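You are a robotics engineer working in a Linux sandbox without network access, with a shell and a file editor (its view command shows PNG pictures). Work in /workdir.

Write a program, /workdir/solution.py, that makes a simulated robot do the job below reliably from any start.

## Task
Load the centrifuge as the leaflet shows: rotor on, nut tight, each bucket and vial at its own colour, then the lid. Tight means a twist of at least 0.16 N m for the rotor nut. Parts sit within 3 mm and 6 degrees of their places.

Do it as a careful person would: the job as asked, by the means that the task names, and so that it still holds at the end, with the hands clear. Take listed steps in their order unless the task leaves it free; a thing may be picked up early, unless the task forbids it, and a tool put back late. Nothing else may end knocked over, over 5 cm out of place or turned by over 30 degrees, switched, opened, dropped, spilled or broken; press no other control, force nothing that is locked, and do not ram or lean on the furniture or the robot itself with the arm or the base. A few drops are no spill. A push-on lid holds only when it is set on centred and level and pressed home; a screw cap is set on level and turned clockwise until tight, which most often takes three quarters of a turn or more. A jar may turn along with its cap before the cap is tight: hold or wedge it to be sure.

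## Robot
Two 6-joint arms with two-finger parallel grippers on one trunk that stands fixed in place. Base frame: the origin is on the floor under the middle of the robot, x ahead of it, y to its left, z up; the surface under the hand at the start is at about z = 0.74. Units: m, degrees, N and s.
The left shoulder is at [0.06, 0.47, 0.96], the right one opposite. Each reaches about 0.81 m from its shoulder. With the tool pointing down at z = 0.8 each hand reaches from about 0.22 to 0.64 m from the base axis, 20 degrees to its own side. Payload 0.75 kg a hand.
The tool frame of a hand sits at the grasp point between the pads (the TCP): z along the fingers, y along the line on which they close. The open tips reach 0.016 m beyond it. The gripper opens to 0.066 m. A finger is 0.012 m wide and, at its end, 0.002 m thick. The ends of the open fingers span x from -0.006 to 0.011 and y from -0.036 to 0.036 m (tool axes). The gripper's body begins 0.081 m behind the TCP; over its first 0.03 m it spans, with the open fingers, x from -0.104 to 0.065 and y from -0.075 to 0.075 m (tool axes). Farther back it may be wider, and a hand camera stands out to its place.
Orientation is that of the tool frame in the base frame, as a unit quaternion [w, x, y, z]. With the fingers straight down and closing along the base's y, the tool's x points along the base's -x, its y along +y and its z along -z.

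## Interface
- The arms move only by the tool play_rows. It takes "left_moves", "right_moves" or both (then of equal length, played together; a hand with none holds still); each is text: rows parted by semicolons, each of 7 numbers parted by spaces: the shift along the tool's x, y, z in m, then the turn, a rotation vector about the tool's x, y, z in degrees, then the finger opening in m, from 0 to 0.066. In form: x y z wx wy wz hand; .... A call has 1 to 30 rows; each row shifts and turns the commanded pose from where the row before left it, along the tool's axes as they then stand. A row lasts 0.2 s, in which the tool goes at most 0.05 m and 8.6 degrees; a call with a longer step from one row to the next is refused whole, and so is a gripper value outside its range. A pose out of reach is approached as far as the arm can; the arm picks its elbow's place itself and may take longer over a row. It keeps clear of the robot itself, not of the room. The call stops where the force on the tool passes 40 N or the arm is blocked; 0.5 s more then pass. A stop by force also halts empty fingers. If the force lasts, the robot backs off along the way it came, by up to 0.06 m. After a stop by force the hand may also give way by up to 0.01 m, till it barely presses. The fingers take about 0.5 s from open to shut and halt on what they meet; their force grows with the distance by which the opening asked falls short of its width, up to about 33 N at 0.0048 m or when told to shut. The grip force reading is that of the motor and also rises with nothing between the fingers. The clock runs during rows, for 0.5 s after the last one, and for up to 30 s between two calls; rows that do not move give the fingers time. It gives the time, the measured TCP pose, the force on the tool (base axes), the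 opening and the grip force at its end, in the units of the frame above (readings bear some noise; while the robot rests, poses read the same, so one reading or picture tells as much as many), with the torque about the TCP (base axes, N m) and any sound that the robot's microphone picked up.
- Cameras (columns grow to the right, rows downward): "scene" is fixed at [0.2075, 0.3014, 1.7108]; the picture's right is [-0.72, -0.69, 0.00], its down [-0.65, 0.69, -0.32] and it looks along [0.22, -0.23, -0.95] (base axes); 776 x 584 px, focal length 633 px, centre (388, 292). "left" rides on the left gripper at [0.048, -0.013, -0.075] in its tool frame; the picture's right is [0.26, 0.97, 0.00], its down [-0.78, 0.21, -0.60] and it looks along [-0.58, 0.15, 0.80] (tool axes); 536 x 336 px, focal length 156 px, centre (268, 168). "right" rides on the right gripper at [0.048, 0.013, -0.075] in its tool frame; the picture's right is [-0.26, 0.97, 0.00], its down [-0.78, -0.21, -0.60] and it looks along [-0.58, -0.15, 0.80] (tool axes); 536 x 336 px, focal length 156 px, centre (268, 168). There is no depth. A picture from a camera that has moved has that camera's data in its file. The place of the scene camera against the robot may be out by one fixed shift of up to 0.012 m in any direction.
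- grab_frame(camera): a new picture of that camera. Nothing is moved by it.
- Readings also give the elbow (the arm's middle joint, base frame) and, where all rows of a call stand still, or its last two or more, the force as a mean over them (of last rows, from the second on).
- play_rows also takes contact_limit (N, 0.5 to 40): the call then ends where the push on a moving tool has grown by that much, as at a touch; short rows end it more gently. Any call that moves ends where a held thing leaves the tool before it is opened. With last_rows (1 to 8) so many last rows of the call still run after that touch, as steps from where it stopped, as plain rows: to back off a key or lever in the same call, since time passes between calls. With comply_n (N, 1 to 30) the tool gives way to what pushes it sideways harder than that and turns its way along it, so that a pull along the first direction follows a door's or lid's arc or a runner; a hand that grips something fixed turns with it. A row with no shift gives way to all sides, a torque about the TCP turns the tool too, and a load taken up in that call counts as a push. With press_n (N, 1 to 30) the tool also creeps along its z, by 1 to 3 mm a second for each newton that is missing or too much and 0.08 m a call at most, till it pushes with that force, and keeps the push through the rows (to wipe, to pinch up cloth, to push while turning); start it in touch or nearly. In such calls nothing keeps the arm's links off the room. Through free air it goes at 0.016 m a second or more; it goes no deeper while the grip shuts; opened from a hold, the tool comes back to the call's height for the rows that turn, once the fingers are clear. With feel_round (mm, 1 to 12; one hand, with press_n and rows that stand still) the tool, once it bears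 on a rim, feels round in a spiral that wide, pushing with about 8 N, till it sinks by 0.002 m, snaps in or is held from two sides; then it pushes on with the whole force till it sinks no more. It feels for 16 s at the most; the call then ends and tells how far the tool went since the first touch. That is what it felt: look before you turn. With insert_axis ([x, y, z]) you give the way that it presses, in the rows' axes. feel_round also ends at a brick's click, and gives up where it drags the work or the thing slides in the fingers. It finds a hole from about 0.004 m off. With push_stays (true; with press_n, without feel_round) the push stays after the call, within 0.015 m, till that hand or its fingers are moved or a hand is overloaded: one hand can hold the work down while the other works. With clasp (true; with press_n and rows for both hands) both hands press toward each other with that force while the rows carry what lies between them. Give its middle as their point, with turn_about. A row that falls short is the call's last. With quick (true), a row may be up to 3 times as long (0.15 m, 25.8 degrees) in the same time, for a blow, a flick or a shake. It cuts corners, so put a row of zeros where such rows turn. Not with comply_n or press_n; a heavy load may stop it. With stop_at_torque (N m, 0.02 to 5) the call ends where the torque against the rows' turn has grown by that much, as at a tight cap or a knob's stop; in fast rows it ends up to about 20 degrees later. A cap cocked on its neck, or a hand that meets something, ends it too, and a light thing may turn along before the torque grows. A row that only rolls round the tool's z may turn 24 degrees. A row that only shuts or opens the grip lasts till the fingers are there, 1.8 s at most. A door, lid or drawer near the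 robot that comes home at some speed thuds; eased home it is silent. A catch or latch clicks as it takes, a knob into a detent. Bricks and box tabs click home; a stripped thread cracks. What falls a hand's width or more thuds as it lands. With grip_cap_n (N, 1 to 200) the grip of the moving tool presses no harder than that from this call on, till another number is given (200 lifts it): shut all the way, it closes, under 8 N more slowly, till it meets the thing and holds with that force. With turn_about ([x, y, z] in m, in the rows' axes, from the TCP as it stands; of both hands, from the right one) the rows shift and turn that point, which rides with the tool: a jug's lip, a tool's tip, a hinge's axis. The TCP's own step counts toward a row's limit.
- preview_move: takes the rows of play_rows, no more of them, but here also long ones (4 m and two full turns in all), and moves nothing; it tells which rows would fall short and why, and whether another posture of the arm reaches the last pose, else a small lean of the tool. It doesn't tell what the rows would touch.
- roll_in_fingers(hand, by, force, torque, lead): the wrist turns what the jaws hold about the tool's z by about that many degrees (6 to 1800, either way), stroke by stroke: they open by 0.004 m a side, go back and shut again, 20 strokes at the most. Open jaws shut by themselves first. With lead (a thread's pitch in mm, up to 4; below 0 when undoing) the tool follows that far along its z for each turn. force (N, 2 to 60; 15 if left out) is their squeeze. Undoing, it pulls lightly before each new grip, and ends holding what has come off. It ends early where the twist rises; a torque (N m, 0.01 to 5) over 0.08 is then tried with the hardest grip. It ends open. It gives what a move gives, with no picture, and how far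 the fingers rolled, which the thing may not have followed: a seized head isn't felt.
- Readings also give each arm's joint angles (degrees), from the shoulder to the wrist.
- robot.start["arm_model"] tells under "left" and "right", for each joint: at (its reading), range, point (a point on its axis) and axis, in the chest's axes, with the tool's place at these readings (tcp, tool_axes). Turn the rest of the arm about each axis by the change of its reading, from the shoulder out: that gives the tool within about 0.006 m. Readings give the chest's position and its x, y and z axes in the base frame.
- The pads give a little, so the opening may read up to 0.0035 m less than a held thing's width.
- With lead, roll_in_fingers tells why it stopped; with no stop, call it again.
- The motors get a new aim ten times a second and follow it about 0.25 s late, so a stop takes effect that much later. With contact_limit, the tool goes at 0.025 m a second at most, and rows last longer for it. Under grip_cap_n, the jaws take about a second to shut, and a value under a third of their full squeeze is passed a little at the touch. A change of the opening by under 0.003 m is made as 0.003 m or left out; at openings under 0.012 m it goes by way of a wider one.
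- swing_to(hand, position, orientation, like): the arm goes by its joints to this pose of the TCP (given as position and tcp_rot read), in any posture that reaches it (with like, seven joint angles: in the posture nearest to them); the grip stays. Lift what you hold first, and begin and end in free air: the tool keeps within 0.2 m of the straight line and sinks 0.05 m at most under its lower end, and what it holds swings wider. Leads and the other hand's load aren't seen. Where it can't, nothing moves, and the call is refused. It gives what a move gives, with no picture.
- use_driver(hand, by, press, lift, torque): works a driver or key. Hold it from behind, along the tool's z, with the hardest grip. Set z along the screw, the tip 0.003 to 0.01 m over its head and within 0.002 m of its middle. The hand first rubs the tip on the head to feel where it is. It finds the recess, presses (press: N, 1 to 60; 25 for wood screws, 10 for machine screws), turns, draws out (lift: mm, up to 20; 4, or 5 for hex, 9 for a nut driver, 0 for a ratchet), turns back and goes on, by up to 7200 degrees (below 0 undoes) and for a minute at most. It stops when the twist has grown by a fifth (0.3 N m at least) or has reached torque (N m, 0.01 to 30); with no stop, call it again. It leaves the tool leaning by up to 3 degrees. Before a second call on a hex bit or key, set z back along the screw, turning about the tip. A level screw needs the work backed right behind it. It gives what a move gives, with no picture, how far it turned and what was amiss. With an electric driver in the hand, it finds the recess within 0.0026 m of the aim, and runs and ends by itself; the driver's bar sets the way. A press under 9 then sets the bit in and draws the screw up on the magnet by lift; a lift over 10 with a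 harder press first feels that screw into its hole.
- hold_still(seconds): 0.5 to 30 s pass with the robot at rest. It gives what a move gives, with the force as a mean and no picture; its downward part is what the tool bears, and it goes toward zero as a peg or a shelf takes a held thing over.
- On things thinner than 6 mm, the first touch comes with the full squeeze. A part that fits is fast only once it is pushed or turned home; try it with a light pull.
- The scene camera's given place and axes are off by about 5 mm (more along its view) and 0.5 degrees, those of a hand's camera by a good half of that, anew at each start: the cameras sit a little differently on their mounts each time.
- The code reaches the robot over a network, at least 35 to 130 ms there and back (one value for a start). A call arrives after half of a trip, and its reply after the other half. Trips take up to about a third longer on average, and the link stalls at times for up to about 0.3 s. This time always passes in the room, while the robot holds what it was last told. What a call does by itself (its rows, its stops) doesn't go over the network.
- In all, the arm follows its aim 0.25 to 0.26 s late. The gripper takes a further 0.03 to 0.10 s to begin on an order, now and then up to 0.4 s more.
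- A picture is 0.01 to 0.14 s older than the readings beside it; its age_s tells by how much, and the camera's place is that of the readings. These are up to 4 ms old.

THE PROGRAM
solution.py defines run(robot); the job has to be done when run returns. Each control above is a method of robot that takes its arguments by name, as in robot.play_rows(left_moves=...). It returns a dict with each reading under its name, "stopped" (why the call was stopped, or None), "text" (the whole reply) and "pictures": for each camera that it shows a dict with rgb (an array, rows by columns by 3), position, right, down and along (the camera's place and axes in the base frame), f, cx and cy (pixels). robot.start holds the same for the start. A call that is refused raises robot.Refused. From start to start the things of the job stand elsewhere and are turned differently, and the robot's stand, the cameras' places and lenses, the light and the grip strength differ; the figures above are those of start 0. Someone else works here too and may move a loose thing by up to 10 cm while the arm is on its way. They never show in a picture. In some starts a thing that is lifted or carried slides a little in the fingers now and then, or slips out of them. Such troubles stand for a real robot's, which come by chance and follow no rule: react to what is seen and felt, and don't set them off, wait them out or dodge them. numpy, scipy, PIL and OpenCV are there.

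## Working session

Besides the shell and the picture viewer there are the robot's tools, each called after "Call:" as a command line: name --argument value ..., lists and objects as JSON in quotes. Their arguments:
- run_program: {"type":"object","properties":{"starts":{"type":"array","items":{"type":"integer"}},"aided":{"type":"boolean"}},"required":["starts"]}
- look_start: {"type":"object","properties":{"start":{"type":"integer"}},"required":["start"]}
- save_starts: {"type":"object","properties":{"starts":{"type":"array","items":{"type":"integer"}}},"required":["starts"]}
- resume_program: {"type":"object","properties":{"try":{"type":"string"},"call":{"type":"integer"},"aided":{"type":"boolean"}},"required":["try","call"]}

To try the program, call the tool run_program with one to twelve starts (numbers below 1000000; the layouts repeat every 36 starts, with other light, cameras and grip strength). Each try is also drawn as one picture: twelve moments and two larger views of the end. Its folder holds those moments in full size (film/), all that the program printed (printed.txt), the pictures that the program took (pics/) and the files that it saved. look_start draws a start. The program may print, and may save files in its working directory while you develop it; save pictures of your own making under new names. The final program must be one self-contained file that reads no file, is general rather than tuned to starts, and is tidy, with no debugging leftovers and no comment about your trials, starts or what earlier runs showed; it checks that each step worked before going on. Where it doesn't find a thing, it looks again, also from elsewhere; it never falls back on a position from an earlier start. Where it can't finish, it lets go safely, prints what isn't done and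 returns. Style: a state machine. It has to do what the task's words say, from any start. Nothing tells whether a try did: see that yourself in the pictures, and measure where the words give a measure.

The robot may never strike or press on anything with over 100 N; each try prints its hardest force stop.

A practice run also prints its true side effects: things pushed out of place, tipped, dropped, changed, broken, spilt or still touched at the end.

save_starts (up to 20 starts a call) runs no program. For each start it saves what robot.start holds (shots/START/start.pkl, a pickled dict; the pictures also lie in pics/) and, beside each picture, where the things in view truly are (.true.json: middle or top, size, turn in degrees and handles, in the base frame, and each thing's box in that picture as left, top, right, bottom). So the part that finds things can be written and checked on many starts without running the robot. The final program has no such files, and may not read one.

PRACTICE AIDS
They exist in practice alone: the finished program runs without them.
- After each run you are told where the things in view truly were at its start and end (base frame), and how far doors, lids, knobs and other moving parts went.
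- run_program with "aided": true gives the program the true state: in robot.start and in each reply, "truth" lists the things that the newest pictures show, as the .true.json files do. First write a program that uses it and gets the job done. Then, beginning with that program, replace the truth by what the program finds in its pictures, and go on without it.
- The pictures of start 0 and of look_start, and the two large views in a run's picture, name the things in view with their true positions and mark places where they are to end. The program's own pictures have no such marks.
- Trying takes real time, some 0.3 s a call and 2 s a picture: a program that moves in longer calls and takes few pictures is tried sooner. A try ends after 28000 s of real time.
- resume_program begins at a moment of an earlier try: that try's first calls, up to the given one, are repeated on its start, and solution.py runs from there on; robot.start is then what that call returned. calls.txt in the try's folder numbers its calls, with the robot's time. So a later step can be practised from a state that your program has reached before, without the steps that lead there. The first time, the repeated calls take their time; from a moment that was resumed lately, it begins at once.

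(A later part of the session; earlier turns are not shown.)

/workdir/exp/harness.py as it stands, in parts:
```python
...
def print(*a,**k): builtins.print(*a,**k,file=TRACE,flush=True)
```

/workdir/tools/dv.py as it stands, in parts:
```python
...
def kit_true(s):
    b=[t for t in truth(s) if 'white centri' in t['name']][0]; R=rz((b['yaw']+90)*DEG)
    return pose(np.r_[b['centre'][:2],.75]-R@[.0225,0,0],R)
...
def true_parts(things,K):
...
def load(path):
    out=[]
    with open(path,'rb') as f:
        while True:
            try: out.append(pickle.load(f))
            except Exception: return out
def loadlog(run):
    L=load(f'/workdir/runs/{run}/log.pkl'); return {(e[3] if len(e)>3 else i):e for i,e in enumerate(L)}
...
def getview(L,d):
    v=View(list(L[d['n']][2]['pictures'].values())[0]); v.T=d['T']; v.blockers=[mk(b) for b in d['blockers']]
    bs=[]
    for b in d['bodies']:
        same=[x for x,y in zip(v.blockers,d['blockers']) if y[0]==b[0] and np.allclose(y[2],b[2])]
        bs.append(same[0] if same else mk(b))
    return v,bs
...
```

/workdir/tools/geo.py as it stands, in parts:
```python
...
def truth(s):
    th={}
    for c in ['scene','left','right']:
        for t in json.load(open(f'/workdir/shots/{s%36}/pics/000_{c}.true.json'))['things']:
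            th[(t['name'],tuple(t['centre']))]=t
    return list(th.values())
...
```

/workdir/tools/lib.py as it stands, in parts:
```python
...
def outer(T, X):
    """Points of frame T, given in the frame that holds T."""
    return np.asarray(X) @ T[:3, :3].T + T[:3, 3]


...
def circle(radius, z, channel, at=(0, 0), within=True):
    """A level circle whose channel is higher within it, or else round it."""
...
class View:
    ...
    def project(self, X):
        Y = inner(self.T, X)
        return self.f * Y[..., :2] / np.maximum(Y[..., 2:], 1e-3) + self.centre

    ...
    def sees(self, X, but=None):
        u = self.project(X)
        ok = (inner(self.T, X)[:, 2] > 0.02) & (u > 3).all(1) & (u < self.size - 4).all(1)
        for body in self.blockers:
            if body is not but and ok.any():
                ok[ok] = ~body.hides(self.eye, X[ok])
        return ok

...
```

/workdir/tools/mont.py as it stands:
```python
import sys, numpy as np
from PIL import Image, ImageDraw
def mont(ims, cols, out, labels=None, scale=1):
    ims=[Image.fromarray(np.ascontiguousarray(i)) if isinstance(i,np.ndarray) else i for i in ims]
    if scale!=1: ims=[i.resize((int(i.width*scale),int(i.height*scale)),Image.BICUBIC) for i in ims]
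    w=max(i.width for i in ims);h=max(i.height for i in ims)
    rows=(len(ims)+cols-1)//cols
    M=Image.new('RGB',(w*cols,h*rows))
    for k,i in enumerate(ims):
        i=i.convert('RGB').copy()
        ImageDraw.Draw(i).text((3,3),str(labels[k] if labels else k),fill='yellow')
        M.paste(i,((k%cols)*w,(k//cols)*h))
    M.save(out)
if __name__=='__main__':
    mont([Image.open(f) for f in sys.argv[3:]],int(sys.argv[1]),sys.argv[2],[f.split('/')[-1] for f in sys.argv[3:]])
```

Call:
run_program --starts '[121,123,127,131,132,134,135,137,141,143]' --aided true

```text
start 121: the program ran to its end; ended at 28 s after 17 calls; force stops 0; side effects: none; picture: runs/018_start121/film.png
truly, at the start (base frame, m): white centrifuge middle [0.483, 0.058, 0.814], turned -92.0 degrees; rotor middle [0.571, -0.161, 0.762], turned -37.0 degrees; red bucket middle [0.452, -0.096, 0.773], turned 120.0 degrees; red vial middle [0.348, 0.166, 0.78], turned -154.0 degrees; red bucket middle [0.322, -0.233, 0.773], turned -74.0 degrees; red vial middle [0.292, 0.225, 0.77], turned -126.0 degrees; blue bucket middle [0.421, -0.164, 0.773], turned 88.0 degrees; blue vial middle [0.328, 0.285, 0.78], turned -112.0 degrees; blue bucket middle [0.266, -0.131, 0.753], turned 104.0 degrees; blue vial middle [0.406, 0.261, 0.78], turned 88.0 degrees; centrifuge lid middle [0.56, 0.284, 0.778], turned -79.0 degrees; rotor nut middle [0.423, 0.347, 0.758], turned 144.0 degrees; green kit board middle [0.46, 0.059, 0.758], turned -92.0 degrees; sample label middle [0.536, -0.335, 0.815], turned -90.0 degrees; label feeder middle [0.571, -0.335, 0.777], turned -90.0 degrees; brown mailer left inner wall middle [0.415, -0.431, 0.741], turned to 0.0 degrees (shut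 90.0, open 0.0)
truly, at the end (base frame, m): white centrifuge middle [0.483, 0.058, 0.814], turned -92.0 degrees; rotor middle [0.571, -0.161, 0.762], turned -37.0 degrees; red bucket middle [0.452, -0.096, 0.773], turned 120.0 degrees; red vial middle [0.348, 0.166, 0.78], turned -154.0 degrees; red bucket middle [0.322, -0.233, 0.773], turned -74.0 degrees; red vial middle [0.292, 0.225, 0.77], turned -126.0 degrees; blue bucket middle [0.421, -0.164, 0.773], turned 88.0 degrees; blue vial middle [0.328, 0.285, 0.78], turned -112.0 degrees; blue bucket middle [0.266, -0.131, 0.753], turned 104.0 degrees; blue vial middle [0.406, 0.261, 0.78], turned 88.0 degrees; centrifuge lid middle [0.56, 0.284, 0.778], turned -79.0 degrees; rotor nut middle [0.423, 0.347, 0.758], turned 144.0 degrees; brown mailer left front ear middle [0.318, -0.505, 0.741], turned to -0.0 degrees (shut 90.0, open 0.0); brown mailer left wall top middle [0.415, -0.465, 0.741], turned to 0.0 degrees (shut 90.0, open 0.0); brown mailer left inner wall middle [0.415, -0.431, 0.741], turned to 0.0 degrees (shut 90.0, open 0.0); brown mailer left outer wall middle [0.415, -0.5, 0.741], turned to 0.0 degrees (shut 90.0, open 0.0)
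truly, parts that move: brown mailer left inner wall turns from 90 (shut) to 0 (open) degrees: 0 at the start, 0 to 0 on the way, 0 at the end; brown mailer left front ear turns from 90 (shut) to 0 (open) degrees: -0 at the start, -0 to -0 on the way, -0 at the end; brown mailer left wall top turns from 90 (shut) to 0 (open) degrees: 0 at the start, 0 to 0 on the way, 0 at the end; brown mailer left outer wall turns from 90 (shut) to 0 (open) degrees: 0 at the start, 0 to 0 on the way, 0 at the end

start 123: the program ran to its end; ended at 24 s after 17 calls; force stops 0; side effects: none; picture: runs/018_start123/film.png
truly, at the start (base frame, m): white centrifuge middle [0.458, 0.051, 0.814], turned -86.0 degrees; rotor middle [0.551, -0.163, 0.762], turned -4.0 degrees; red bucket middle [0.415, -0.112, 0.773], turned 94.0 degrees; red vial middle [0.384, 0.174, 0.78], turned 50.0 degrees; red bucket middle [0.368, -0.227, 0.773], turned -90.0 degrees; red vial middle [0.286, 0.222, 0.78], turned -156.0 degrees; blue bucket middle [0.42, -0.177, 0.773], turned 94.0 degrees; blue vial middle [0.263, 0.307, 0.78], turned -136.0 degrees; blue bucket middle [0.322, -0.134, 0.773], turned -3.0 degrees; blue vial middle [0.358, 0.276, 0.78], turned -121.0 degrees; centrifuge lid middle [0.49, 0.265, 0.778], turned 94.0 degrees; rotor nut middle [0.328, 0.352, 0.752], turned -132.0 degrees; green kit board middle [0.435, 0.05, 0.758], turned -86.0 degrees; sample label middle [0.486, -0.335, 0.815], turned -90.0 degrees; label feeder middle [0.521, -0.335, 0.777], turned -90.0 degrees; green lead middle [0.539, 0.445, 0.743]
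truly, at the end (base frame, m): white centrifuge middle [0.458, 0.051, 0.814], turned -86.0 degrees; rotor middle [0.551, -0.163, 0.762], turned -4.0 degrees; red bucket middle [0.415, -0.112, 0.773], turned 94.0 degrees; red vial middle [0.384, 0.174, 0.78], turned 50.0 degrees; red bucket middle [0.368, -0.227, 0.773], turned -90.0 degrees; red vial middle [0.286, 0.222, 0.78], turned -156.0 degrees; blue bucket middle [0.42, -0.177, 0.773], turned 94.0 degrees; blue vial middle [0.263, 0.307, 0.78], turned -136.0 degrees; blue bucket middle [0.322, -0.134, 0.773], turned -3.0 degrees; blue vial middle [0.358, 0.276, 0.78], turned -121.0 degrees; centrifuge lid middle [0.49, 0.265, 0.778], turned 94.0 degrees; rotor nut middle [0.328, 0.352, 0.752], turned -132.0 degrees; brown mailer left front ear middle [0.268, -0.505, 0.741], turned to -0.0 degrees (shut 90.0, open 0.0); brown mailer left wall top middle [0.365, -0.465, 0.741], turned to 0.0 degrees (shut 90.0, open 0.0); brown mailer left outer wall middle [0.365, -0.5, 0.741], turned to 0.0 degrees (shut 90.0, open 0.0); brown mailer left inner wall middle [0.365, -0.431, 0.741], turned to 0.0 degrees (shut 90.0, open 0.0)
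truly, parts that move: brown mailer left front ear turns from 90 (shut) to 0 (open) degrees: -0 at the start, -0 to -0 on the way, -0 at the end; brown mailer left wall top turns from 90 (shut) to 0 (open) degrees: 0 at the start, 0 to 0 on the way, 0 at the end; brown mailer left inner wall turns from 90 (shut) to 0 (open) degrees: 0 at the start, 0 to 0 on the way, 0 at the end; brown mailer left outer wall turns from 90 (shut) to 0 (open) degrees: 0 at the start, 0 to 0 on the way, 0 at the end; brown mailer left lid wing turns from 90 (shut) to 0 (open) degrees: 0 at the start, 0 to 0 on the way, 0 at the end

start 127: the program ran to its end; ended at 25 s after 17 calls; force stops 0; side effects: none; picture: runs/018_start127/film.png
truly, at the start (base frame, m): white centrifuge middle [0.452, -0.091, 0.814], turned -86.0 degrees; rotor middle [0.531, -0.287, 0.762], turned -51.0 degrees; red bucket middle [0.41, -0.255, 0.773], turned 94.0 degrees; red vial middle [0.405, 0.05, 0.759], turned 138.0 degrees; red bucket middle [0.289, -0.378, 0.773], turned -79.0 degrees; red vial middle [0.373, 0.012, 0.758], turned -84.0 degrees; blue bucket middle [0.401, -0.39, 0.773], turned 154.0 degrees; blue vial middle [0.318, 0.133, 0.78], turned -81.0 degrees; blue bucket middle [0.306, -0.267, 0.773], turned 129.0 degrees; blue vial middle [0.386, 0.122, 0.78], turned -78.0 degrees; centrifuge lid middle [0.517, 0.116, 0.778], turned -175.0 degrees; rotor nut middle [0.34, 0.199, 0.758], turned -131.0 degrees; green kit board middle [0.43, -0.093, 0.758], turned -86.0 degrees; sample label middle [0.486, -0.485, 0.815], turned -90.0 degrees; green lead middle [0.539, 0.295, 0.743]; label feeder middle [0.521, -0.485, 0.777], turned -90.0 degrees
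truly, at the end (base frame, m): white centrifuge middle [0.452, -0.091, 0.814], turned -86.0 degrees; rotor middle [0.531, -0.287, 0.762], turned -51.0 degrees; red bucket middle [0.41, -0.255, 0.773], turned 94.0 degrees; red vial middle [0.405, 0.05, 0.759], turned 138.0 degrees; red bucket middle [0.289, -0.378, 0.773], turned -79.0 degrees; red vial middle [0.373, 0.012, 0.758], turned -84.0 degrees; blue bucket middle [0.401, -0.39, 0.773], turned 154.0 degrees; blue vial middle [0.318, 0.133, 0.78], turned -81.0 degrees; blue bucket middle [0.306, -0.267, 0.773], turned 129.0 degrees; blue vial middle [0.386, 0.122, 0.78], turned -78.0 degrees; centrifuge lid middle [0.517, 0.116, 0.778], turned -175.0 degrees; rotor nut middle [0.34, 0.199, 0.758], turned -131.0 degrees; sample label middle [0.486, -0.485, 0.815], turned -90.0 degrees; brown mailer left inner wall middle [0.365, -0.581, 0.741], turned to 0.0 degrees (shut 90.0, open 0.0); brown mailer left wall top middle [0.365, -0.615, 0.741], turned to 0.0 degrees (shut 90.0, open 0.0); label feeder middle [0.521, -0.485, 0.777], turned -90.0 degrees
truly, parts that move: brown mailer left inner wall turns from 90 (shut) to 0 (open) degrees: 0 at the start, 0 to 0 on the way, 0 at the end; brown mailer left wall top turns from 90 (shut) to 0 (open) degrees: 0 at the start, 0 to 0 on the way, 0 at the end

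start 131: the program ran to its end; ended at 25 s after 17 calls; force stops 0; side effects: none; picture: runs/018_start131/film.png
truly, at the start (base frame, m): white centrifuge middle [0.61, -0.042, 0.814], turned -89.0 degrees; rotor middle [0.679, -0.241, 0.762], turned -54.0 degrees; red bucket middle [0.56, -0.203, 0.773], turned 91.0 degrees; red vial middle [0.516, 0.081, 0.78], turned -173.0 degrees; red bucket middle [0.456, -0.321, 0.773], turned -125.0 degrees; red vial middle [0.41, 0.116, 0.77], turned 103.0 degrees; blue bucket middle [0.562, -0.268, 0.773], turned 91.0 degrees; blue vial middle [0.393, 0.188, 0.748], turned 86.0 degrees; blue bucket middle [0.468, -0.171, 0.773], turned 86.0 degrees; blue vial middle [0.522, 0.156, 0.78], turned 91.0 degrees; centrifuge lid middle [0.649, 0.19, 0.778], turned 175.0 degrees; rotor nut middle [0.43, 0.237, 0.758], turned -18.0 degrees; green kit board middle [0.587, -0.043, 0.758], turned -89.0 degrees
truly, at the end (base frame, m): white centrifuge middle [0.61, -0.042, 0.814], turned -89.0 degrees; rotor middle [0.679, -0.241, 0.762], turned -54.0 degrees; red bucket middle [0.56, -0.203, 0.773], turned 91.0 degrees; red vial middle [0.516, 0.081, 0.78], turned -173.0 degrees; red bucket middle [0.456, -0.321, 0.773], turned -125.0 degrees; red vial middle [0.41, 0.116, 0.77], turned 103.0 degrees; blue bucket middle [0.562, -0.268, 0.773], turned 91.0 degrees; blue vial middle [0.393, 0.188, 0.748], turned 86.0 degrees; blue bucket middle [0.468, -0.171, 0.773], turned 86.0 degrees; blue vial middle [0.522, 0.156, 0.78], turned 91.0 degrees; centrifuge lid middle [0.649, 0.19, 0.778], turned 175.0 degrees; rotor nut middle [0.43, 0.237, 0.758], turned -18.0 degrees; brown mailer left front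 ear middle [0.418, -0.605, 0.741], turned to -0.0 degrees (shut 90.0, open 0.0); brown mailer left inner wall middle [0.515, -0.531, 0.741], turned to 0.0 degrees (shut 90.0, open 0.0); brown mailer left wall top middle [0.515, -0.565, 0.741], turned to 0.0 degrees (shut 90.0, open 0.0); brown mailer left outer wall middle [0.515, -0.6, 0.741], turned to 0.0 degrees (shut 90.0, open 0.0)
truly, parts that move: brown mailer left front ear turns from 90 (shut) to 0 (open) degrees: -0 at the start, -0 to -0 on the way, -0 at the end; brown mailer left inner wall turns from 90 (shut) to 0 (open) degrees: 0 at the start, 0 to 0 on the way, 0 at the end; brown mailer left wall top turns from 90 (shut) to 0 (open) degrees: 0 at the start, 0 to 0 on the way, 0 at the end; brown mailer left outer wall turns from 90 (shut) to 0 (open) degrees: 0 at the start, 0 to 0 on the way, 0 at the end

start 132: the program ran to its end; ended at 24 s after 17 calls; force stops 0; side effects: none; picture: runs/018_start132/film.png
truly, at the start (base frame, m): white centrifuge middle [0.498, 0.055, 0.814], turned -92.0 degrees; rotor middle [0.606, -0.151, 0.762], turned 29.0 degrees; red bucket middle [0.441, -0.103, 0.773], turned 88.0 degrees; red vial middle [0.418, 0.206, 0.78], turned 88.0 degrees; red bucket middle [0.32, -0.131, 0.773], turned 132.0 degrees; red vial middle [0.346, 0.237, 0.78], turned -155.0 degrees; blue bucket middle [0.406, -0.28, 0.753], turned 8.0 degrees; blue vial middle [0.341, 0.301, 0.78], turned -49.0 degrees; blue bucket middle [0.379, -0.101, 0.773], turned 88.0 degrees; blue vial middle [0.42, 0.258, 0.78], turned 88.0 degrees; centrifuge lid middle [0.55, 0.265, 0.778], turned 88.0 degrees; rotor nut middle [0.359, 0.344, 0.758], turned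 -32.0 degrees; green kit board middle [0.476, 0.056, 0.758], turned -92.0 degrees; sample label middle [0.536, -0.335, 0.815], turned -90.0 degrees; label feeder middle [0.571, -0.335, 0.777], turned -90.0 degrees
truly, at the end (base frame, m): white centrifuge middle [0.498, 0.055, 0.814], turned -92.0 degrees; rotor middle [0.606, -0.151, 0.762], turned 29.0 degrees; red bucket middle [0.441, -0.103, 0.773], turned 88.0 degrees; red vial middle [0.418, 0.206, 0.78], turned 88.0 degrees; red bucket middle [0.32, -0.131, 0.773], turned 132.0 degrees; red vial middle [0.346, 0.237, 0.78], turned -155.0 degrees; blue bucket middle [0.406, -0.28, 0.753], turned 8.0 degrees; blue vial middle [0.341, 0.301, 0.78], turned -49.0 degrees; blue bucket middle [0.379, -0.101, 0.773], turned 88.0 degrees; blue vial middle [0.42, 0.258, 0.78], turned 88.0 degrees; centrifuge lid middle [0.55, 0.265, 0.778], turned 88.0 degrees; rotor nut middle [0.359, 0.344, 0.758], turned -32.0 degrees; brown mailer left front ear middle [0.318, -0.505, 0.741], turned to -0.0 degrees (shut 90.0, open 0.0); brown mailer left wall top middle [0.415, -0.465, 0.741], turned to 0.0 degrees (shut 90.0, open 0.0); brown mailer left inner wall middle [0.415, -0.431, 0.741], turned to 0.0 degrees (shut 90.0, open 0.0); brown mailer left outer wall middle [0.415, -0.5, 0.741], turned to 0.0 degrees (shut 90.0, open 0.0)
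truly, parts that move: brown mailer left front ear turns from 90 (shut) to 0 (open) degrees: -0 at the start, -0 to -0 on the way, -0 at the end; brown mailer left wall top turns from 90 (shut) to 0 (open) degrees: 0 at the start, 0 to 0 on the way, 0 at the end; brown mailer left inner wall turns from 90 (shut) to 0 (open) degrees: 0 at the start, 0 to 0 on the way, 0 at the end; brown mailer left outer wall turns from 90 (shut) to 0 (open) degrees: 0 at the start, 0 to 0 on the way, 0 at the end; brown mailer left lid wing turns from 90 (shut) to 0 (open) degrees: 0 at the start, 0 to 0 on the way, 0 at the end

start 134: the program ran to its end; ended at 24 s after 17 calls; force stops 0; side effects: none; picture: runs/018_start134/film.png
truly, at the start (base frame, m): white centrifuge middle [0.518, 0.091, 0.814], turned -91.0 degrees; rotor middle [0.582, -0.11, 0.762], turned -56.0 degrees; red bucket middle [0.464, -0.069, 0.773], turned 89.0 degrees; red vial middle [0.43, 0.216, 0.78], turned 20.0 degrees; red bucket middle [0.289, -0.161, 0.753], turned 95.0 degrees; red vial middle [0.341, 0.237, 0.78], turned 107.0 degrees; blue bucket middle [0.464, -0.134, 0.773], turned 89.0 degrees; blue vial middle [0.386, 0.292, 0.78], turned 89.0 degrees; blue bucket middle [0.34, -0.034, 0.773], turned -178.0 degrees; blue vial middle [0.436, 0.292, 0.78], turned 89.0 degrees; centrifuge lid middle [0.566, 0.301, 0.778], turned 89.0 degrees; rotor nut middle [0.446, 0.353, 0.758], turned -56.0 degrees; green kit board middle [0.496, 0.091, 0.758], turned -91.0 degrees; green lead middle [0.589, 0.445, 0.743]; sample label middle [0.536, -0.335, 0.815], turned -90.0 degrees; label feeder middle [0.571, -0.335, 0.777], turned -90.0 degrees
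truly, at the end (base frame, m): white centrifuge middle [0.518, 0.091, 0.814], turned -91.0 degrees; rotor middle [0.582, -0.11, 0.762], turned -56.0 degrees; red bucket middle [0.464, -0.069, 0.773], turned 89.0 degrees; red vial middle [0.43, 0.216, 0.78], turned 20.0 degrees; red bucket middle [0.289, -0.161, 0.753], turned 95.0 degrees; red vial middle [0.341, 0.237, 0.78], turned 107.0 degrees; blue bucket middle [0.464, -0.134, 0.773], turned 89.0 degrees; blue vial middle [0.386, 0.292, 0.78], turned 89.0 degrees; blue bucket middle [0.34, -0.034, 0.773], turned -178.0 degrees; blue vial middle [0.436, 0.292, 0.78], turned 89.0 degrees; centrifuge lid middle [0.566, 0.301, 0.778], turned 89.0 degrees; rotor nut middle [0.446, 0.353, 0.758], turned -56.0 degrees; brown mailer left front ear middle [0.318, -0.505, 0.741], turned to -0.0 degrees (shut 90.0, open 0.0); brown mailer left inner wall middle [0.415, -0.431, 0.741], turned to 0.0 degrees (shut 90.0, open 0.0); brown mailer left wall top middle [0.415, -0.465, 0.741], turned to 0.0 degrees (shut 90.0, open 0.0); brown mailer left outer wall middle [0.415, -0.5, 0.741], turned to 0.0 degrees (shut 90.0, open 0.0)
truly, parts that move: brown mailer left front ear turns from 90 (shut) to 0 (open) degrees: -0 at the start, -0 to -0 on the way, -0 at the end; brown mailer left wall top turns from 90 (shut) to 0 (open) degrees: 0 at the start, 0 to 0 on the way, 0 at the end; brown mailer left inner wall turns from 90 (shut) to 0 (open) degrees: 0 at the start, 0 to 0 on the way, 0 at the end; brown mailer left outer wall turns from 90 (shut) to 0 (open) degrees: 0 at the start, 0 to 0 on the way, 0 at the end

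start 135: the program ran to its end; ended at 25 s after 17 calls; force stops 0; side effects: none; picture: runs/018_start135/film.png
truly, at the start (base frame, m): white centrifuge middle [0.522, 0.114, 0.814], turned -96.0 degrees; rotor middle [0.565, -0.092, 0.762], turned -61.0 degrees; red bucket middle [0.452, -0.039, 0.773], turned 84.0 degrees; red vial middle [0.387, 0.245, 0.78], turned 171.0 degrees; red bucket middle [0.328, -0.134, 0.773], turned -4.0 degrees; red vial middle [0.33, 0.305, 0.748], turned 81.0 degrees; blue bucket middle [0.401, -0.144, 0.773], turned -164.0 degrees; blue vial middle [0.375, 0.363, 0.78], turned 66.0 degrees; blue bucket middle [0.314, 0.016, 0.763], turned 44.0 degrees; blue vial middle [0.461, 0.322, 0.78], turned 84.0 degrees; centrifuge lid middle [0.591, 0.318, 0.778], turned 84.0 degrees; rotor nut middle [0.418, 0.402, 0.758], turned -36.0 degrees; green kit board middle [0.5, 0.116, 0.758], turned -96.0 degrees; sample label middle [0.536, -0.285, 0.815], turned -90.0 degrees
truly, at the end (base frame, m): white centrifuge middle [0.522, 0.114, 0.814], turned -96.0 degrees; rotor middle [0.565, -0.092, 0.762], turned -61.0 degrees; red bucket middle [0.452, -0.039, 0.773], turned 84.0 degrees; red vial middle [0.387, 0.245, 0.78], turned 171.0 degrees; red bucket middle [0.328, -0.134, 0.773], turned -4.0 degrees; red vial middle [0.33, 0.305, 0.748], turned 81.0 degrees; blue bucket middle [0.401, -0.144, 0.773], turned -164.0 degrees; blue vial middle [0.375, 0.363, 0.78], turned 66.0 degrees; blue bucket middle [0.314, 0.016, 0.763], turned 44.0 degrees; blue vial middle [0.461, 0.322, 0.78], turned 84.0 degrees; centrifuge lid middle [0.591, 0.318, 0.778], turned 84.0 degrees; rotor nut middle [0.418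, 0.402, 0.758], turned -36.0 degrees; brown mailer left front ear middle [0.318, -0.455, 0.741], turned to -0.0 degrees (shut 90.0, open 0.0); brown mailer left outer wall middle [0.415, -0.45, 0.741], turned to 0.0 degrees (shut 90.0, open 0.0); brown mailer left wall top middle [0.415, -0.415, 0.741], turned to 0.0 degrees (shut 90.0, open 0.0); brown mailer front wall middle [0.317, -0.59, 0.741], turned to 0.0 degrees (shut 90.0, open 0.0)
truly, parts that move: brown mailer left front ear turns from 90 (shut) to 0 (open) degrees: -0 at the start, -0 to -0 on the way, -0 at the end; brown mailer left outer wall turns from 90 (shut) to 0 (open) degrees: 0 at the start, 0 to 0 on the way, 0 at the end; brown mailer left wall top turns from 90 (shut) to 0 (open) degrees: 0 at the start, 0 to 0 on the way, 0 at the end; brown mailer front wall turns from 90 (shut) to 0 (open) degrees: 0 at the start, 0 to 0 on the way, 0 at the end; brown mailer left inner wall turns from 90 (shut) to 0 (open) degrees: 0 at the start, 0 to 0 on the way, 0 at the end

start 137: the program ran to its end; ended at 26 s after 19 calls; force stops 0; side effects: none; picture: runs/018_start137/film.png
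truly, at the start (base frame, m): white centrifuge middle [0.479, -0.137, 0.814], turned -88.0 degrees; rotor middle [0.55, -0.335, 0.762], turned -53.0 degrees; red bucket middle [0.431, -0.299, 0.773], turned 92.0 degrees; red vial middle [0.391, 0.008, 0.78], turned 92.0 degrees; red bucket middle [0.263, -0.345, 0.753], turned -76.0 degrees; red vial middle [0.295, 0.0, 0.78], turned -77.0 degrees; blue bucket middle [0.433, -0.364, 0.773], turned 92.0 degrees; blue vial middle [0.367, 0.123, 0.78], turned 120.0 degrees; blue bucket middle [0.365, -0.268, 0.773], turned -177.0 degrees; blue vial middle [0.389, 0.06, 0.78], turned 92.0 degrees; centrifuge lid middle [0.53, 0.096, 0.778], turned -15.0 degrees; rotor nut middle [0.359, 0.168, 0.752], turned -6.0 degrees; green kit board middle [0.457, -0.138, 0.758], turned -88.0 degrees; sample label middle [0.536, -0.535, 0.815], turned -90.0 degrees; green lead middle [0.589, 0.245, 0.743]; label feeder middle [0.571, -0.535, 0.777], turned -90.0 degrees
truly, at the end (base frame, m): white centrifuge middle [0.479, -0.137, 0.814], turned -88.0 degrees; rotor middle [0.55, -0.335, 0.762], turned -53.0 degrees; red bucket middle [0.431, -0.299, 0.773], turned 92.0 degrees; red vial middle [0.391, 0.008, 0.78], turned 92.0 degrees; red bucket middle [0.263, -0.345, 0.753], turned -76.0 degrees; red vial middle [0.295, 0.0, 0.78], turned -77.0 degrees; blue bucket middle [0.433, -0.364, 0.773], turned 92.0 degrees; blue vial middle [0.367, 0.123, 0.78], turned 120.0 degrees; blue bucket middle [0.365, -0.268, 0.773], turned -177.0 degrees; blue vial middle [0.389, 0.06, 0.78], turned 92.0 degrees; centrifuge lid middle [0.53, 0.096, 0.778], turned -15.0 degrees; rotor nut middle [0.359, 0.168, 0.752], turned -6.0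 degrees; sample label middle [0.536, -0.535, 0.815], turned -90.0 degrees; brown mailer left inner wall middle [0.415, -0.631, 0.741], turned to 0.0 degrees (shut 90.0, open 0.0); brown mailer left wall top middle [0.415, -0.665, 0.741], turned to 0.0 degrees (shut 90.0, open 0.0); brown mailer left front ear middle [0.318, -0.705, 0.741], turned to -0.0 degrees (shut 90.0, open 0.0)
truly, parts that move: brown mailer left inner wall turns from 90 (shut) to 0 (open) degrees: 0 at the start, 0 to 0 on the way, 0 at the end; brown mailer left wall top turns from 90 (shut) to 0 (open) degrees: 0 at the start, 0 to 0 on the way, 0 at the end; brown mailer left front ear turns from 90 (shut) to 0 (open) degrees: -0 at the start, -0 to -0 on the way, -0 at the end

start 141: the program ran to its end; ended at 25 s after 17 calls; force stops 0; side effects: none; picture: runs/018_start141/film.png
truly, at the start (base frame, m): white centrifuge middle [0.518, -0.026, 0.814], turned -89.0 degrees; rotor middle [0.586, -0.225, 0.762], turned -54.0 degrees; red bucket middle [0.467, -0.187, 0.773], turned 91.0 degrees; red vial middle [0.431, 0.121, 0.78], turned 91.0 degrees; red bucket middle [0.412, -0.287, 0.773], turned -54.0 degrees; red vial middle [0.302, 0.153, 0.748], turned -96.0 degrees; blue bucket middle [0.468, -0.252, 0.773], turned 91.0 degrees; blue vial middle [0.322, 0.238, 0.77], turned -160.0 degrees; blue bucket middle [0.368, -0.181, 0.773], turned 93.0 degrees; blue vial middle [0.397, 0.209, 0.78], turned -27.0 degrees; centrifuge lid middle [0.56, 0.186, 0.778], turned 91.0 degrees; rotor nut middle [0.409, 0.261, 0.758], turned 97.0 degrees; green kit board middle [0.495, -0.026, 0.758], turned -89.0 degrees; green lead middle [0.589, 0.345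, 0.743]; purple lead middle [0.589, 0.45, 0.743]
truly, at the end (base frame, m): white centrifuge middle [0.518, -0.026, 0.814], turned -89.0 degrees; rotor middle [0.586, -0.225, 0.762], turned -54.0 degrees; red bucket middle [0.467, -0.187, 0.773], turned 91.0 degrees; red vial middle [0.431, 0.121, 0.78], turned 91.0 degrees; red bucket middle [0.412, -0.287, 0.773], turned -54.0 degrees; red vial middle [0.302, 0.153, 0.748], turned -96.0 degrees; blue bucket middle [0.468, -0.252, 0.773], turned 91.0 degrees; blue vial middle [0.322, 0.238, 0.77], turned -160.0 degrees; blue bucket middle [0.368, -0.181, 0.773], turned 93.0 degrees; blue vial middle [0.397, 0.209, 0.78], turned -27.0 degrees; centrifuge lid middle [0.56, 0.186, 0.778], turned 91.0 degrees; rotor nut middle [0.409, 0.261, 0.758], turned 97.0 degrees; brown mailer left inner wall middle [0.415, -0.531, 0.741], turned to 0.0 degrees (shut 90.0, open 0.0); brown mailer left front ear middle [0.318, -0.605, 0.741], turned to -0.0 degrees (shut 90.0, open 0.0); sample label middle [0.536, -0.435, 0.815], turned -90.0 degrees; brown mailer left wall top middle [0.415, -0.565, 0.741], turned to 0.0 degrees (shut 90.0, open 0.0)
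truly, parts that move: brown mailer left inner wall turns from 90 (shut) to 0 (open) degrees: 0 at the start, 0 to 0 on the way, 0 at the end; brown mailer left front ear turns from 90 (shut) to 0 (open) degrees: -0 at the start, -0 to -0 on the way, -0 at the end; brown mailer left wall top turns from 90 (shut) to 0 (open) degrees: 0 at the start, 0 to 0 on the way, 0 at the end; brown mailer left outer wall turns from 90 (shut) to 0 (open) degrees: 0 at the start, 0 to 0 on the way, 0 at the end

start 143: the program ran to its end; ended at 25 s after 17 calls; force stops 0; side effects: none; picture: runs/018_start143/film.png
truly, at the start (base frame, m): white centrifuge middle [0.519, 0.151, 0.814], turned -91.0 degrees; rotor middle [0.57, -0.062, 0.762], turned -18.0 degrees; red bucket middle [0.464, -0.009, 0.773], turned 89.0 degrees; red vial middle [0.436, 0.3, 0.78], turned 89.0 degrees; red bucket middle [0.433, -0.145, 0.773], turned -75.0 degrees; red vial middle [0.326, 0.298, 0.77], turned -130.0 degrees; blue bucket middle [0.463, -0.074, 0.773], turned 89.0 degrees; blue vial middle [0.353, 0.343, 0.78], turned 54.0 degrees; blue bucket middle [0.373, 0.016, 0.773], turned -55.0 degrees; blue vial middle [0.437, 0.352, 0.78], turned 89.0 degrees; centrifuge lid middle [0.585, 0.375, 0.778], turned -109.0 degrees; rotor nut middle [0.329, 0.442, 0.75], turned -79.0 degrees; green kit board middle [0.496, 0.151, 0.758], turned -91.0 degrees; sample label middle [0.586, -0.235, 0.815], turned -90.0 degrees; label feeder middle [0.621, -0.235, 0.777], turned -90.0 degrees; brown mailer left inner wall middle [0.465, -0.331, 0.741], turned to 0.0 degrees (shut 90.0, open 0.0)
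truly, at the end (base frame, m): white centrifuge middle [0.519, 0.151, 0.814], turned -91.0 degrees; rotor middle [0.57, -0.062, 0.762], turned -18.0 degrees; red bucket middle [0.464, -0.009, 0.773], turned 89.0 degrees; red vial middle [0.436, 0.3, 0.78], turned 89.0 degrees; red bucket middle [0.433, -0.145, 0.773], turned -75.0 degrees; red vial middle [0.326, 0.298, 0.77], turned -130.0 degrees; blue bucket middle [0.463, -0.074, 0.773], turned 89.0 degrees; blue vial middle [0.353, 0.343, 0.78], turned 54.0 degrees; blue bucket middle [0.373, 0.016, 0.773], turned -55.0 degrees; blue vial middle [0.437, 0.352, 0.78], turned 89.0 degrees; centrifuge lid middle [0.585, 0.375, 0.778], turned -109.0 degrees; rotor nut middle [0.329, 0.442, 0.75], turned -79.0 degrees; brown mailer left front ear middle [0.368, -0.405, 0.741], turned to -0.0 degrees (shut 90.0, open 0.0); brown mailer front wall middle [0.367, -0.54, 0.741], turned to 0.0 degrees (shut 90.0, open 0.0); brown mailer left outer wall middle [0.465, -0.4, 0.741], turned to 0.0 degrees (shut 90.0, open 0.0); brown mailer middle [0.465, -0.54, 0.741], turned -90.0 degrees
truly, parts that move: brown mailer left inner wall turns from 90 (shut) to 0 (open) degrees: 0 at the start, 0 to 0 on the way, 0 at the end; brown mailer left front ear turns from 90 (shut) to 0 (open) degrees: -0 at the start, -0 to -0 on the way, -0 at the end; brown mailer front wall turns from 90 (shut) to 0 (open) degrees: 0 at the start, 0 to 0 on the way, 0 at the end; brown mailer left outer wall turns from 90 (shut) to 0 (open) degrees: 0 at the start, 0 to 0 on the way, 0 at the end; brown mailer left wall top turns from 90 (shut) to 0 (open) degrees: 0 at the start, 0 to 0 on the way, 0 at the end
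```

```bash
cd /workdir
cd tools && cat > data.py <<'E'
from dv import *
import glob
RUNS=sorted(r.split('/')[-1] for r in glob.glob('/workdir/runs/01[78]_start*'))
def loadrun(run):
    L=loadlog(run); V=load(f'/workdir/runs/{run}/views.pkl'); s=int(run.split('start')[1])%36
    return s,true_parts(truth(s),kit_true(s)),[getview(L,d)[0] for d in V],L,V
if __name__=='__main__':
    ims=[]
    for run in RUNS[:12]:
        s,parts,views,L,V=loadrun(run); v=views[0]
        xs,ys=np.meshgrid(np.arange(.3,-.28,-.0015),np.arange(.44,-.44,-.0015),indexing='ij')
        ims.append(cv2.remap(v.rgb,np.float32(v.project(np.stack([xs,ys,0*xs],-1))),None,cv2.INTER_LINEAR).clip(0,255).astype(np.uint8))
    mont(ims,3,'../view/a.png',RUNS)
E
python data.py
```

```text
(no output)
```

View /workdir/view/a.png

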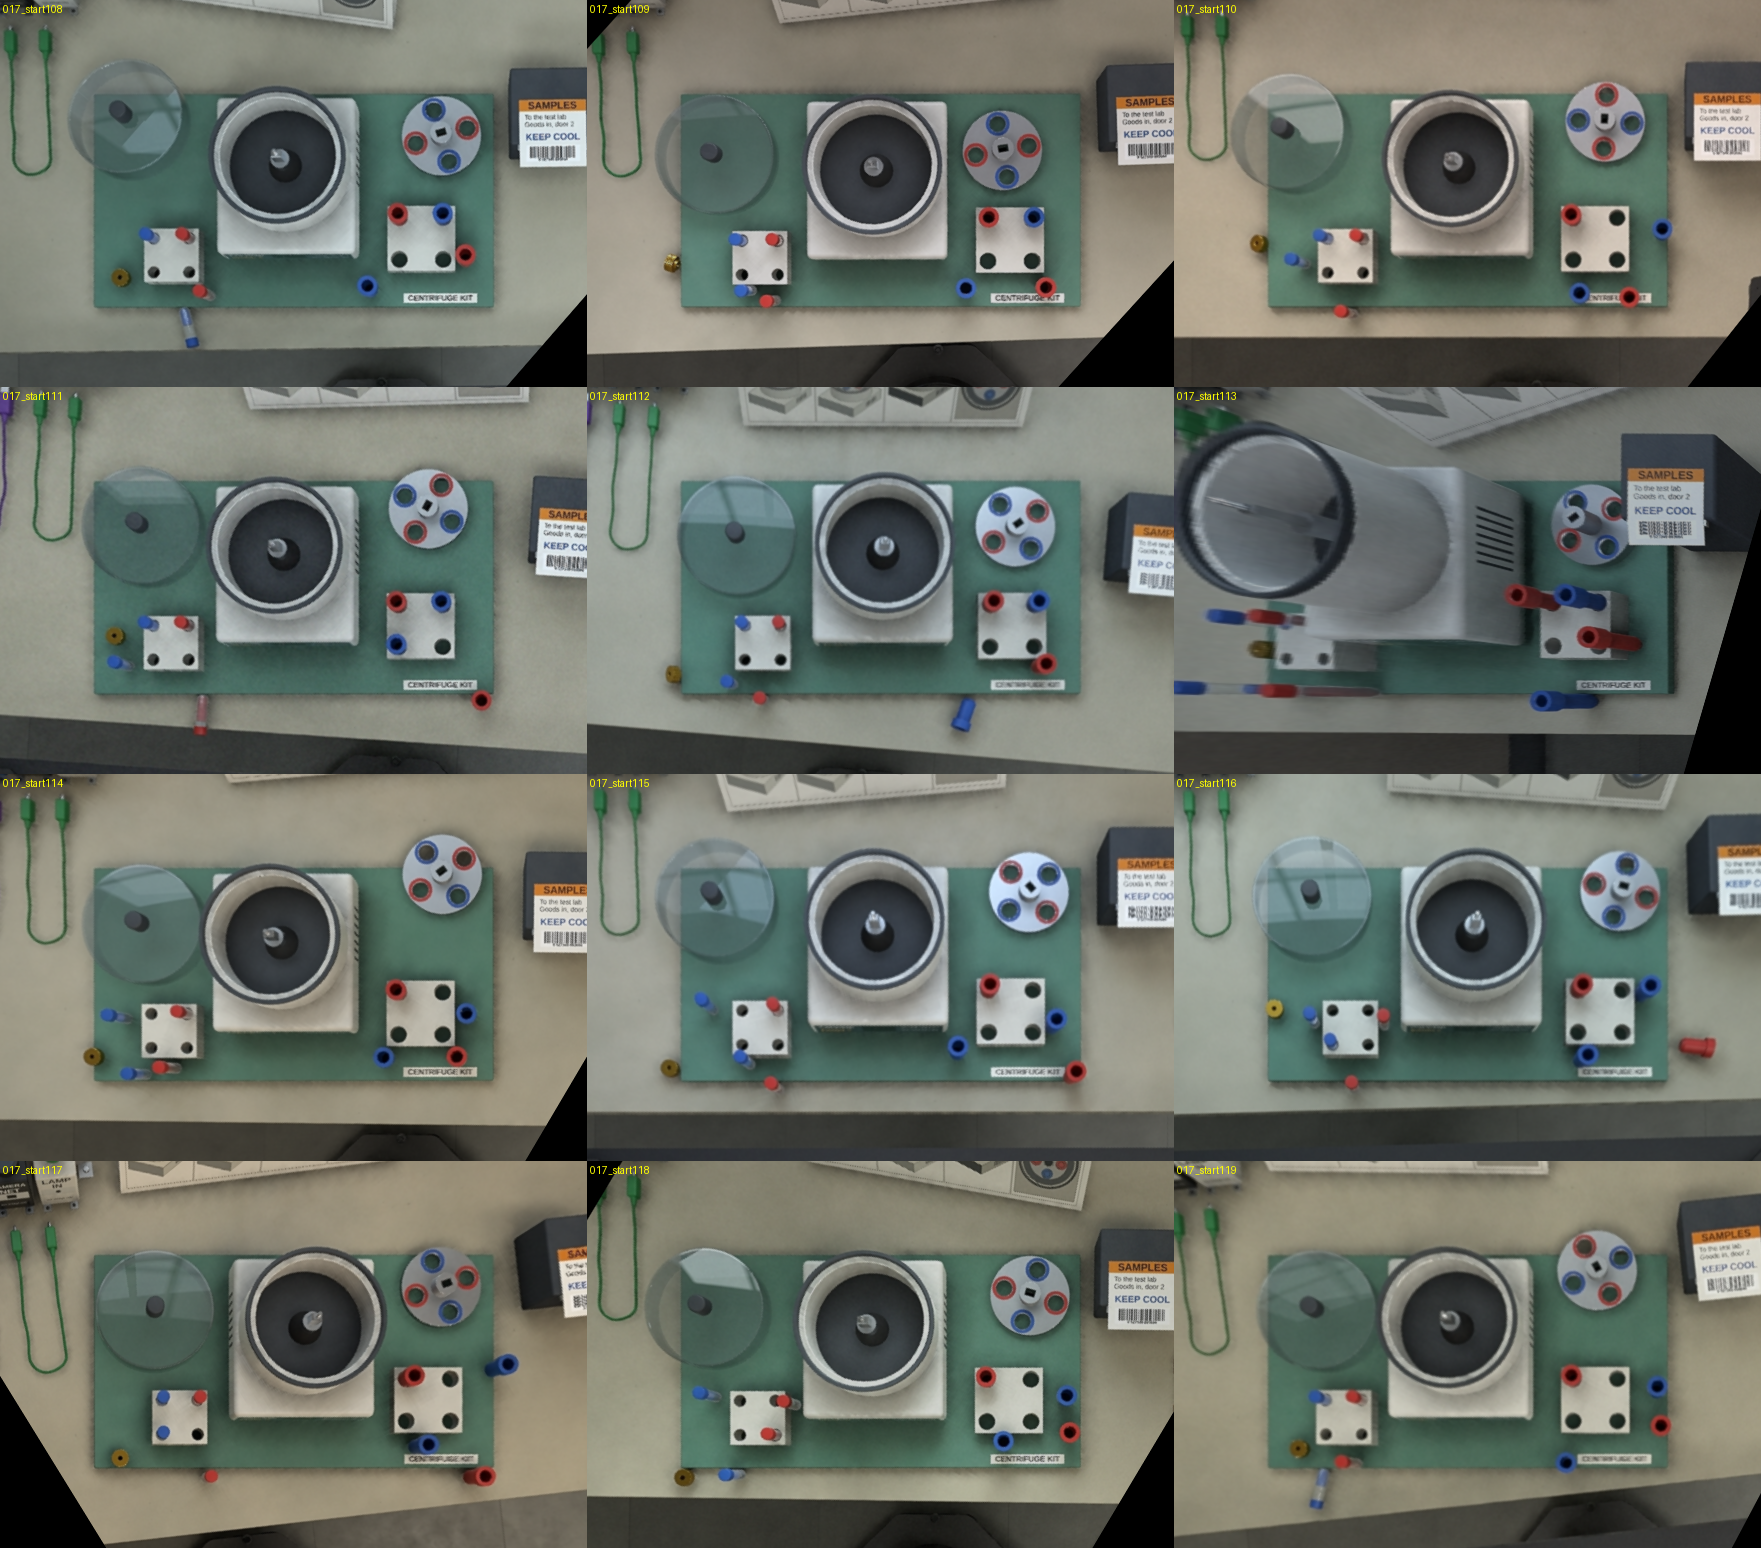

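```bash
cd /workdir/tools && cat > col.py <<'E'
from data import *
import collections
S=collections.defaultdict(list)
for run in RUNS:
    s,parts,views,L,V=loadrun(run)
    for vi,v in enumerate(views):
        def px(X): 
            ok=v.sees(X); u=v.project(X[ok]); return cv2.remap(v.rgb,np.float32(u[None]),None,cv2.INTER_LINEAR)[0] if ok.any() else np.zeros((0,3))
        v.blockers=[b for b in v.blockers if not isinstance(b,Part)]
        def add(k,X):
            c=px(np.array(X).reshape(-1,3))
            if len(c): S[k].append(np.median(c,0))
        ring=lambda p,r,z,at=(0,0):outer(p.T,circle(r,z,0,at)[:,:3])
        for p in parts:
            if p.info['tilt']>10: continue
            if p.kind=='vial': add(p.colour+' cap',ring(p,.003,.058))
            if p.kind=='vial' and vi: add(p.colour+' liq',ring(p,.002,.012))
            if p.kind=='bucket': add(p.colour+' flange',ring(p,.0115,.045)); 
            if p.kind=='rotor nut': add('nut',ring(p,.007,.014))
            if p.kind=='lid': add('knob',ring(p,.005,.05)); add('lid',ring(p,.05,.036))
            if p.kind=='rotor':
                for c,at in p.holes: add(c+' ring',ring(p,.015,.0085,at))
                add('rotor',ring(p,.02,.008))
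        add('table',[(x,y,-.01) for x in(-.18,.2) for y in (-.05,0,.05)]+[(0,.36,-.01),(-.1,-.34,-.01)]); add('board',[(-.13,y,0) for y in (-.05,0,.05)]+[(0,.28,0),(0,-.28,0)])
        add('rack',[(-.06,-.19,.0187),(-.087,.174,.0267)])
for k,c in S.items():
    c=np.array(c); r,g,b=np.log(c.T+8); q=lambda x:np.percentile(x,[2,15,50,85,98]).round(2)
    print('%-12s'%k,'lum',np.percentile(c.mean(1),[2,50,98]).round(),'r-g',q(r-g),'b-g',q(b-g),'b-r',q(b-r))
E
python col.py
```

```text
blue ring    lum [ 82. 101. 168.] r-g [-0.33 -0.29 -0.19 -0.1  -0.05] b-g [0.08 0.18 0.32 0.44 0.51] b-r [0.15 0.29 0.5  0.72 0.82]
red ring     lum [ 79. 100. 163.] r-g [0.07 0.21 0.39 0.62 0.75] b-g [-0.06 -0.03  0.02  0.06  0.1 ] b-r [-0.75 -0.63 -0.37 -0.17 -0.07]
rotor        lum [106. 157. 231.] r-g [-0.1  -0.08 -0.05 -0.02  0.01] b-g [-0.01  0.01  0.04  0.06  0.1 ] b-r [-0.01  0.03  0.09  0.14  0.19]
red flange   lum [ 64.  89. 114.] r-g [0.58 0.72 0.87 0.98 1.06] b-g [-0.13 -0.1  -0.04 -0.    0.03] b-r [-1.16 -1.04 -0.93 -0.71 -0.59]
red cap      lum [ 62. 100. 139.] r-g [0.59 0.79 0.94 1.05 1.08] b-g [-0.11 -0.09 -0.04  0.    0.03] b-r [-1.17 -1.12 -0.98 -0.8  -0.58]
blue flange  lum [ 70.  91. 129.] r-g [-0.53 -0.47 -0.41 -0.33 -0.23] b-g [0.32 0.46 0.51 0.57 0.63] b-r [0.58 0.79 0.91 1.03 1.13]
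blue cap     lum [ 67. 106. 140.] r-g [-0.6  -0.52 -0.44 -0.31 -0.21] b-g [0.34 0.46 0.55 0.61 0.64] b-r [0.54 0.8  1.   1.12 1.19]
knob         lum [36. 72. 88.] r-g [-0.12 -0.11 -0.08 -0.05  0.  ] b-g [0.   0.03 0.07 0.1  0.13] b-r [-0.    0.09  0.15  0.21  0.24]
lid          lum [ 80. 113. 170.] r-g [-0.3  -0.24 -0.18 -0.1  -0.03] b-g [-0.1  -0.07 -0.03  0.02  0.04] b-r [-0.02  0.07  0.16  0.22  0.27]
nut          lum [ 53.  90. 184.] r-g [-0.08  0.13  0.19  0.24  0.27] b-g [-1.11 -1.03 -0.94 -0.82 -0.08] b-r [-1.36 -1.27 -1.13 -0.92 -0.01]
table        lum [ 97. 149. 167.] r-g [-0.04 -0.02  0.01  0.04  0.09] b-g [-0.16 -0.14 -0.1  -0.06 -0.02] b-r [-0.24 -0.19 -0.12 -0.05 -0.01]
board        lum [ 68.  87. 110.] r-g [-0.39 -0.36 -0.33 -0.28 -0.24] b-g [-0.19 -0.17 -0.13 -0.08 -0.06] b-r [0.07 0.12 0.19 0.26 0.31]
rack         lum [152. 182. 211.] r-g [-0.05 -0.04 -0.02  0.02  0.06] b-g [-0.09 -0.07 -0.04 -0.01  0.02] b-r [-0.14 -0.09 -0.02  0.03  0.07]
red liq      lum [ 55.  78. 116.] r-g [-0.    0.03  0.09  0.19  0.3 ] b-g [-0.13 -0.11 -0.07 -0.03  0.01] b-r [-0.37 -0.28 -0.16 -0.08 -0.04]
blue liq     lum [ 69.  93. 109.] r-g [-0.5  -0.38 -0.24 -0.14 -0.08] b-g [0.07 0.12 0.23 0.42 0.57] b-r [0.19 0.28 0.45 0.81 1.07]
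```

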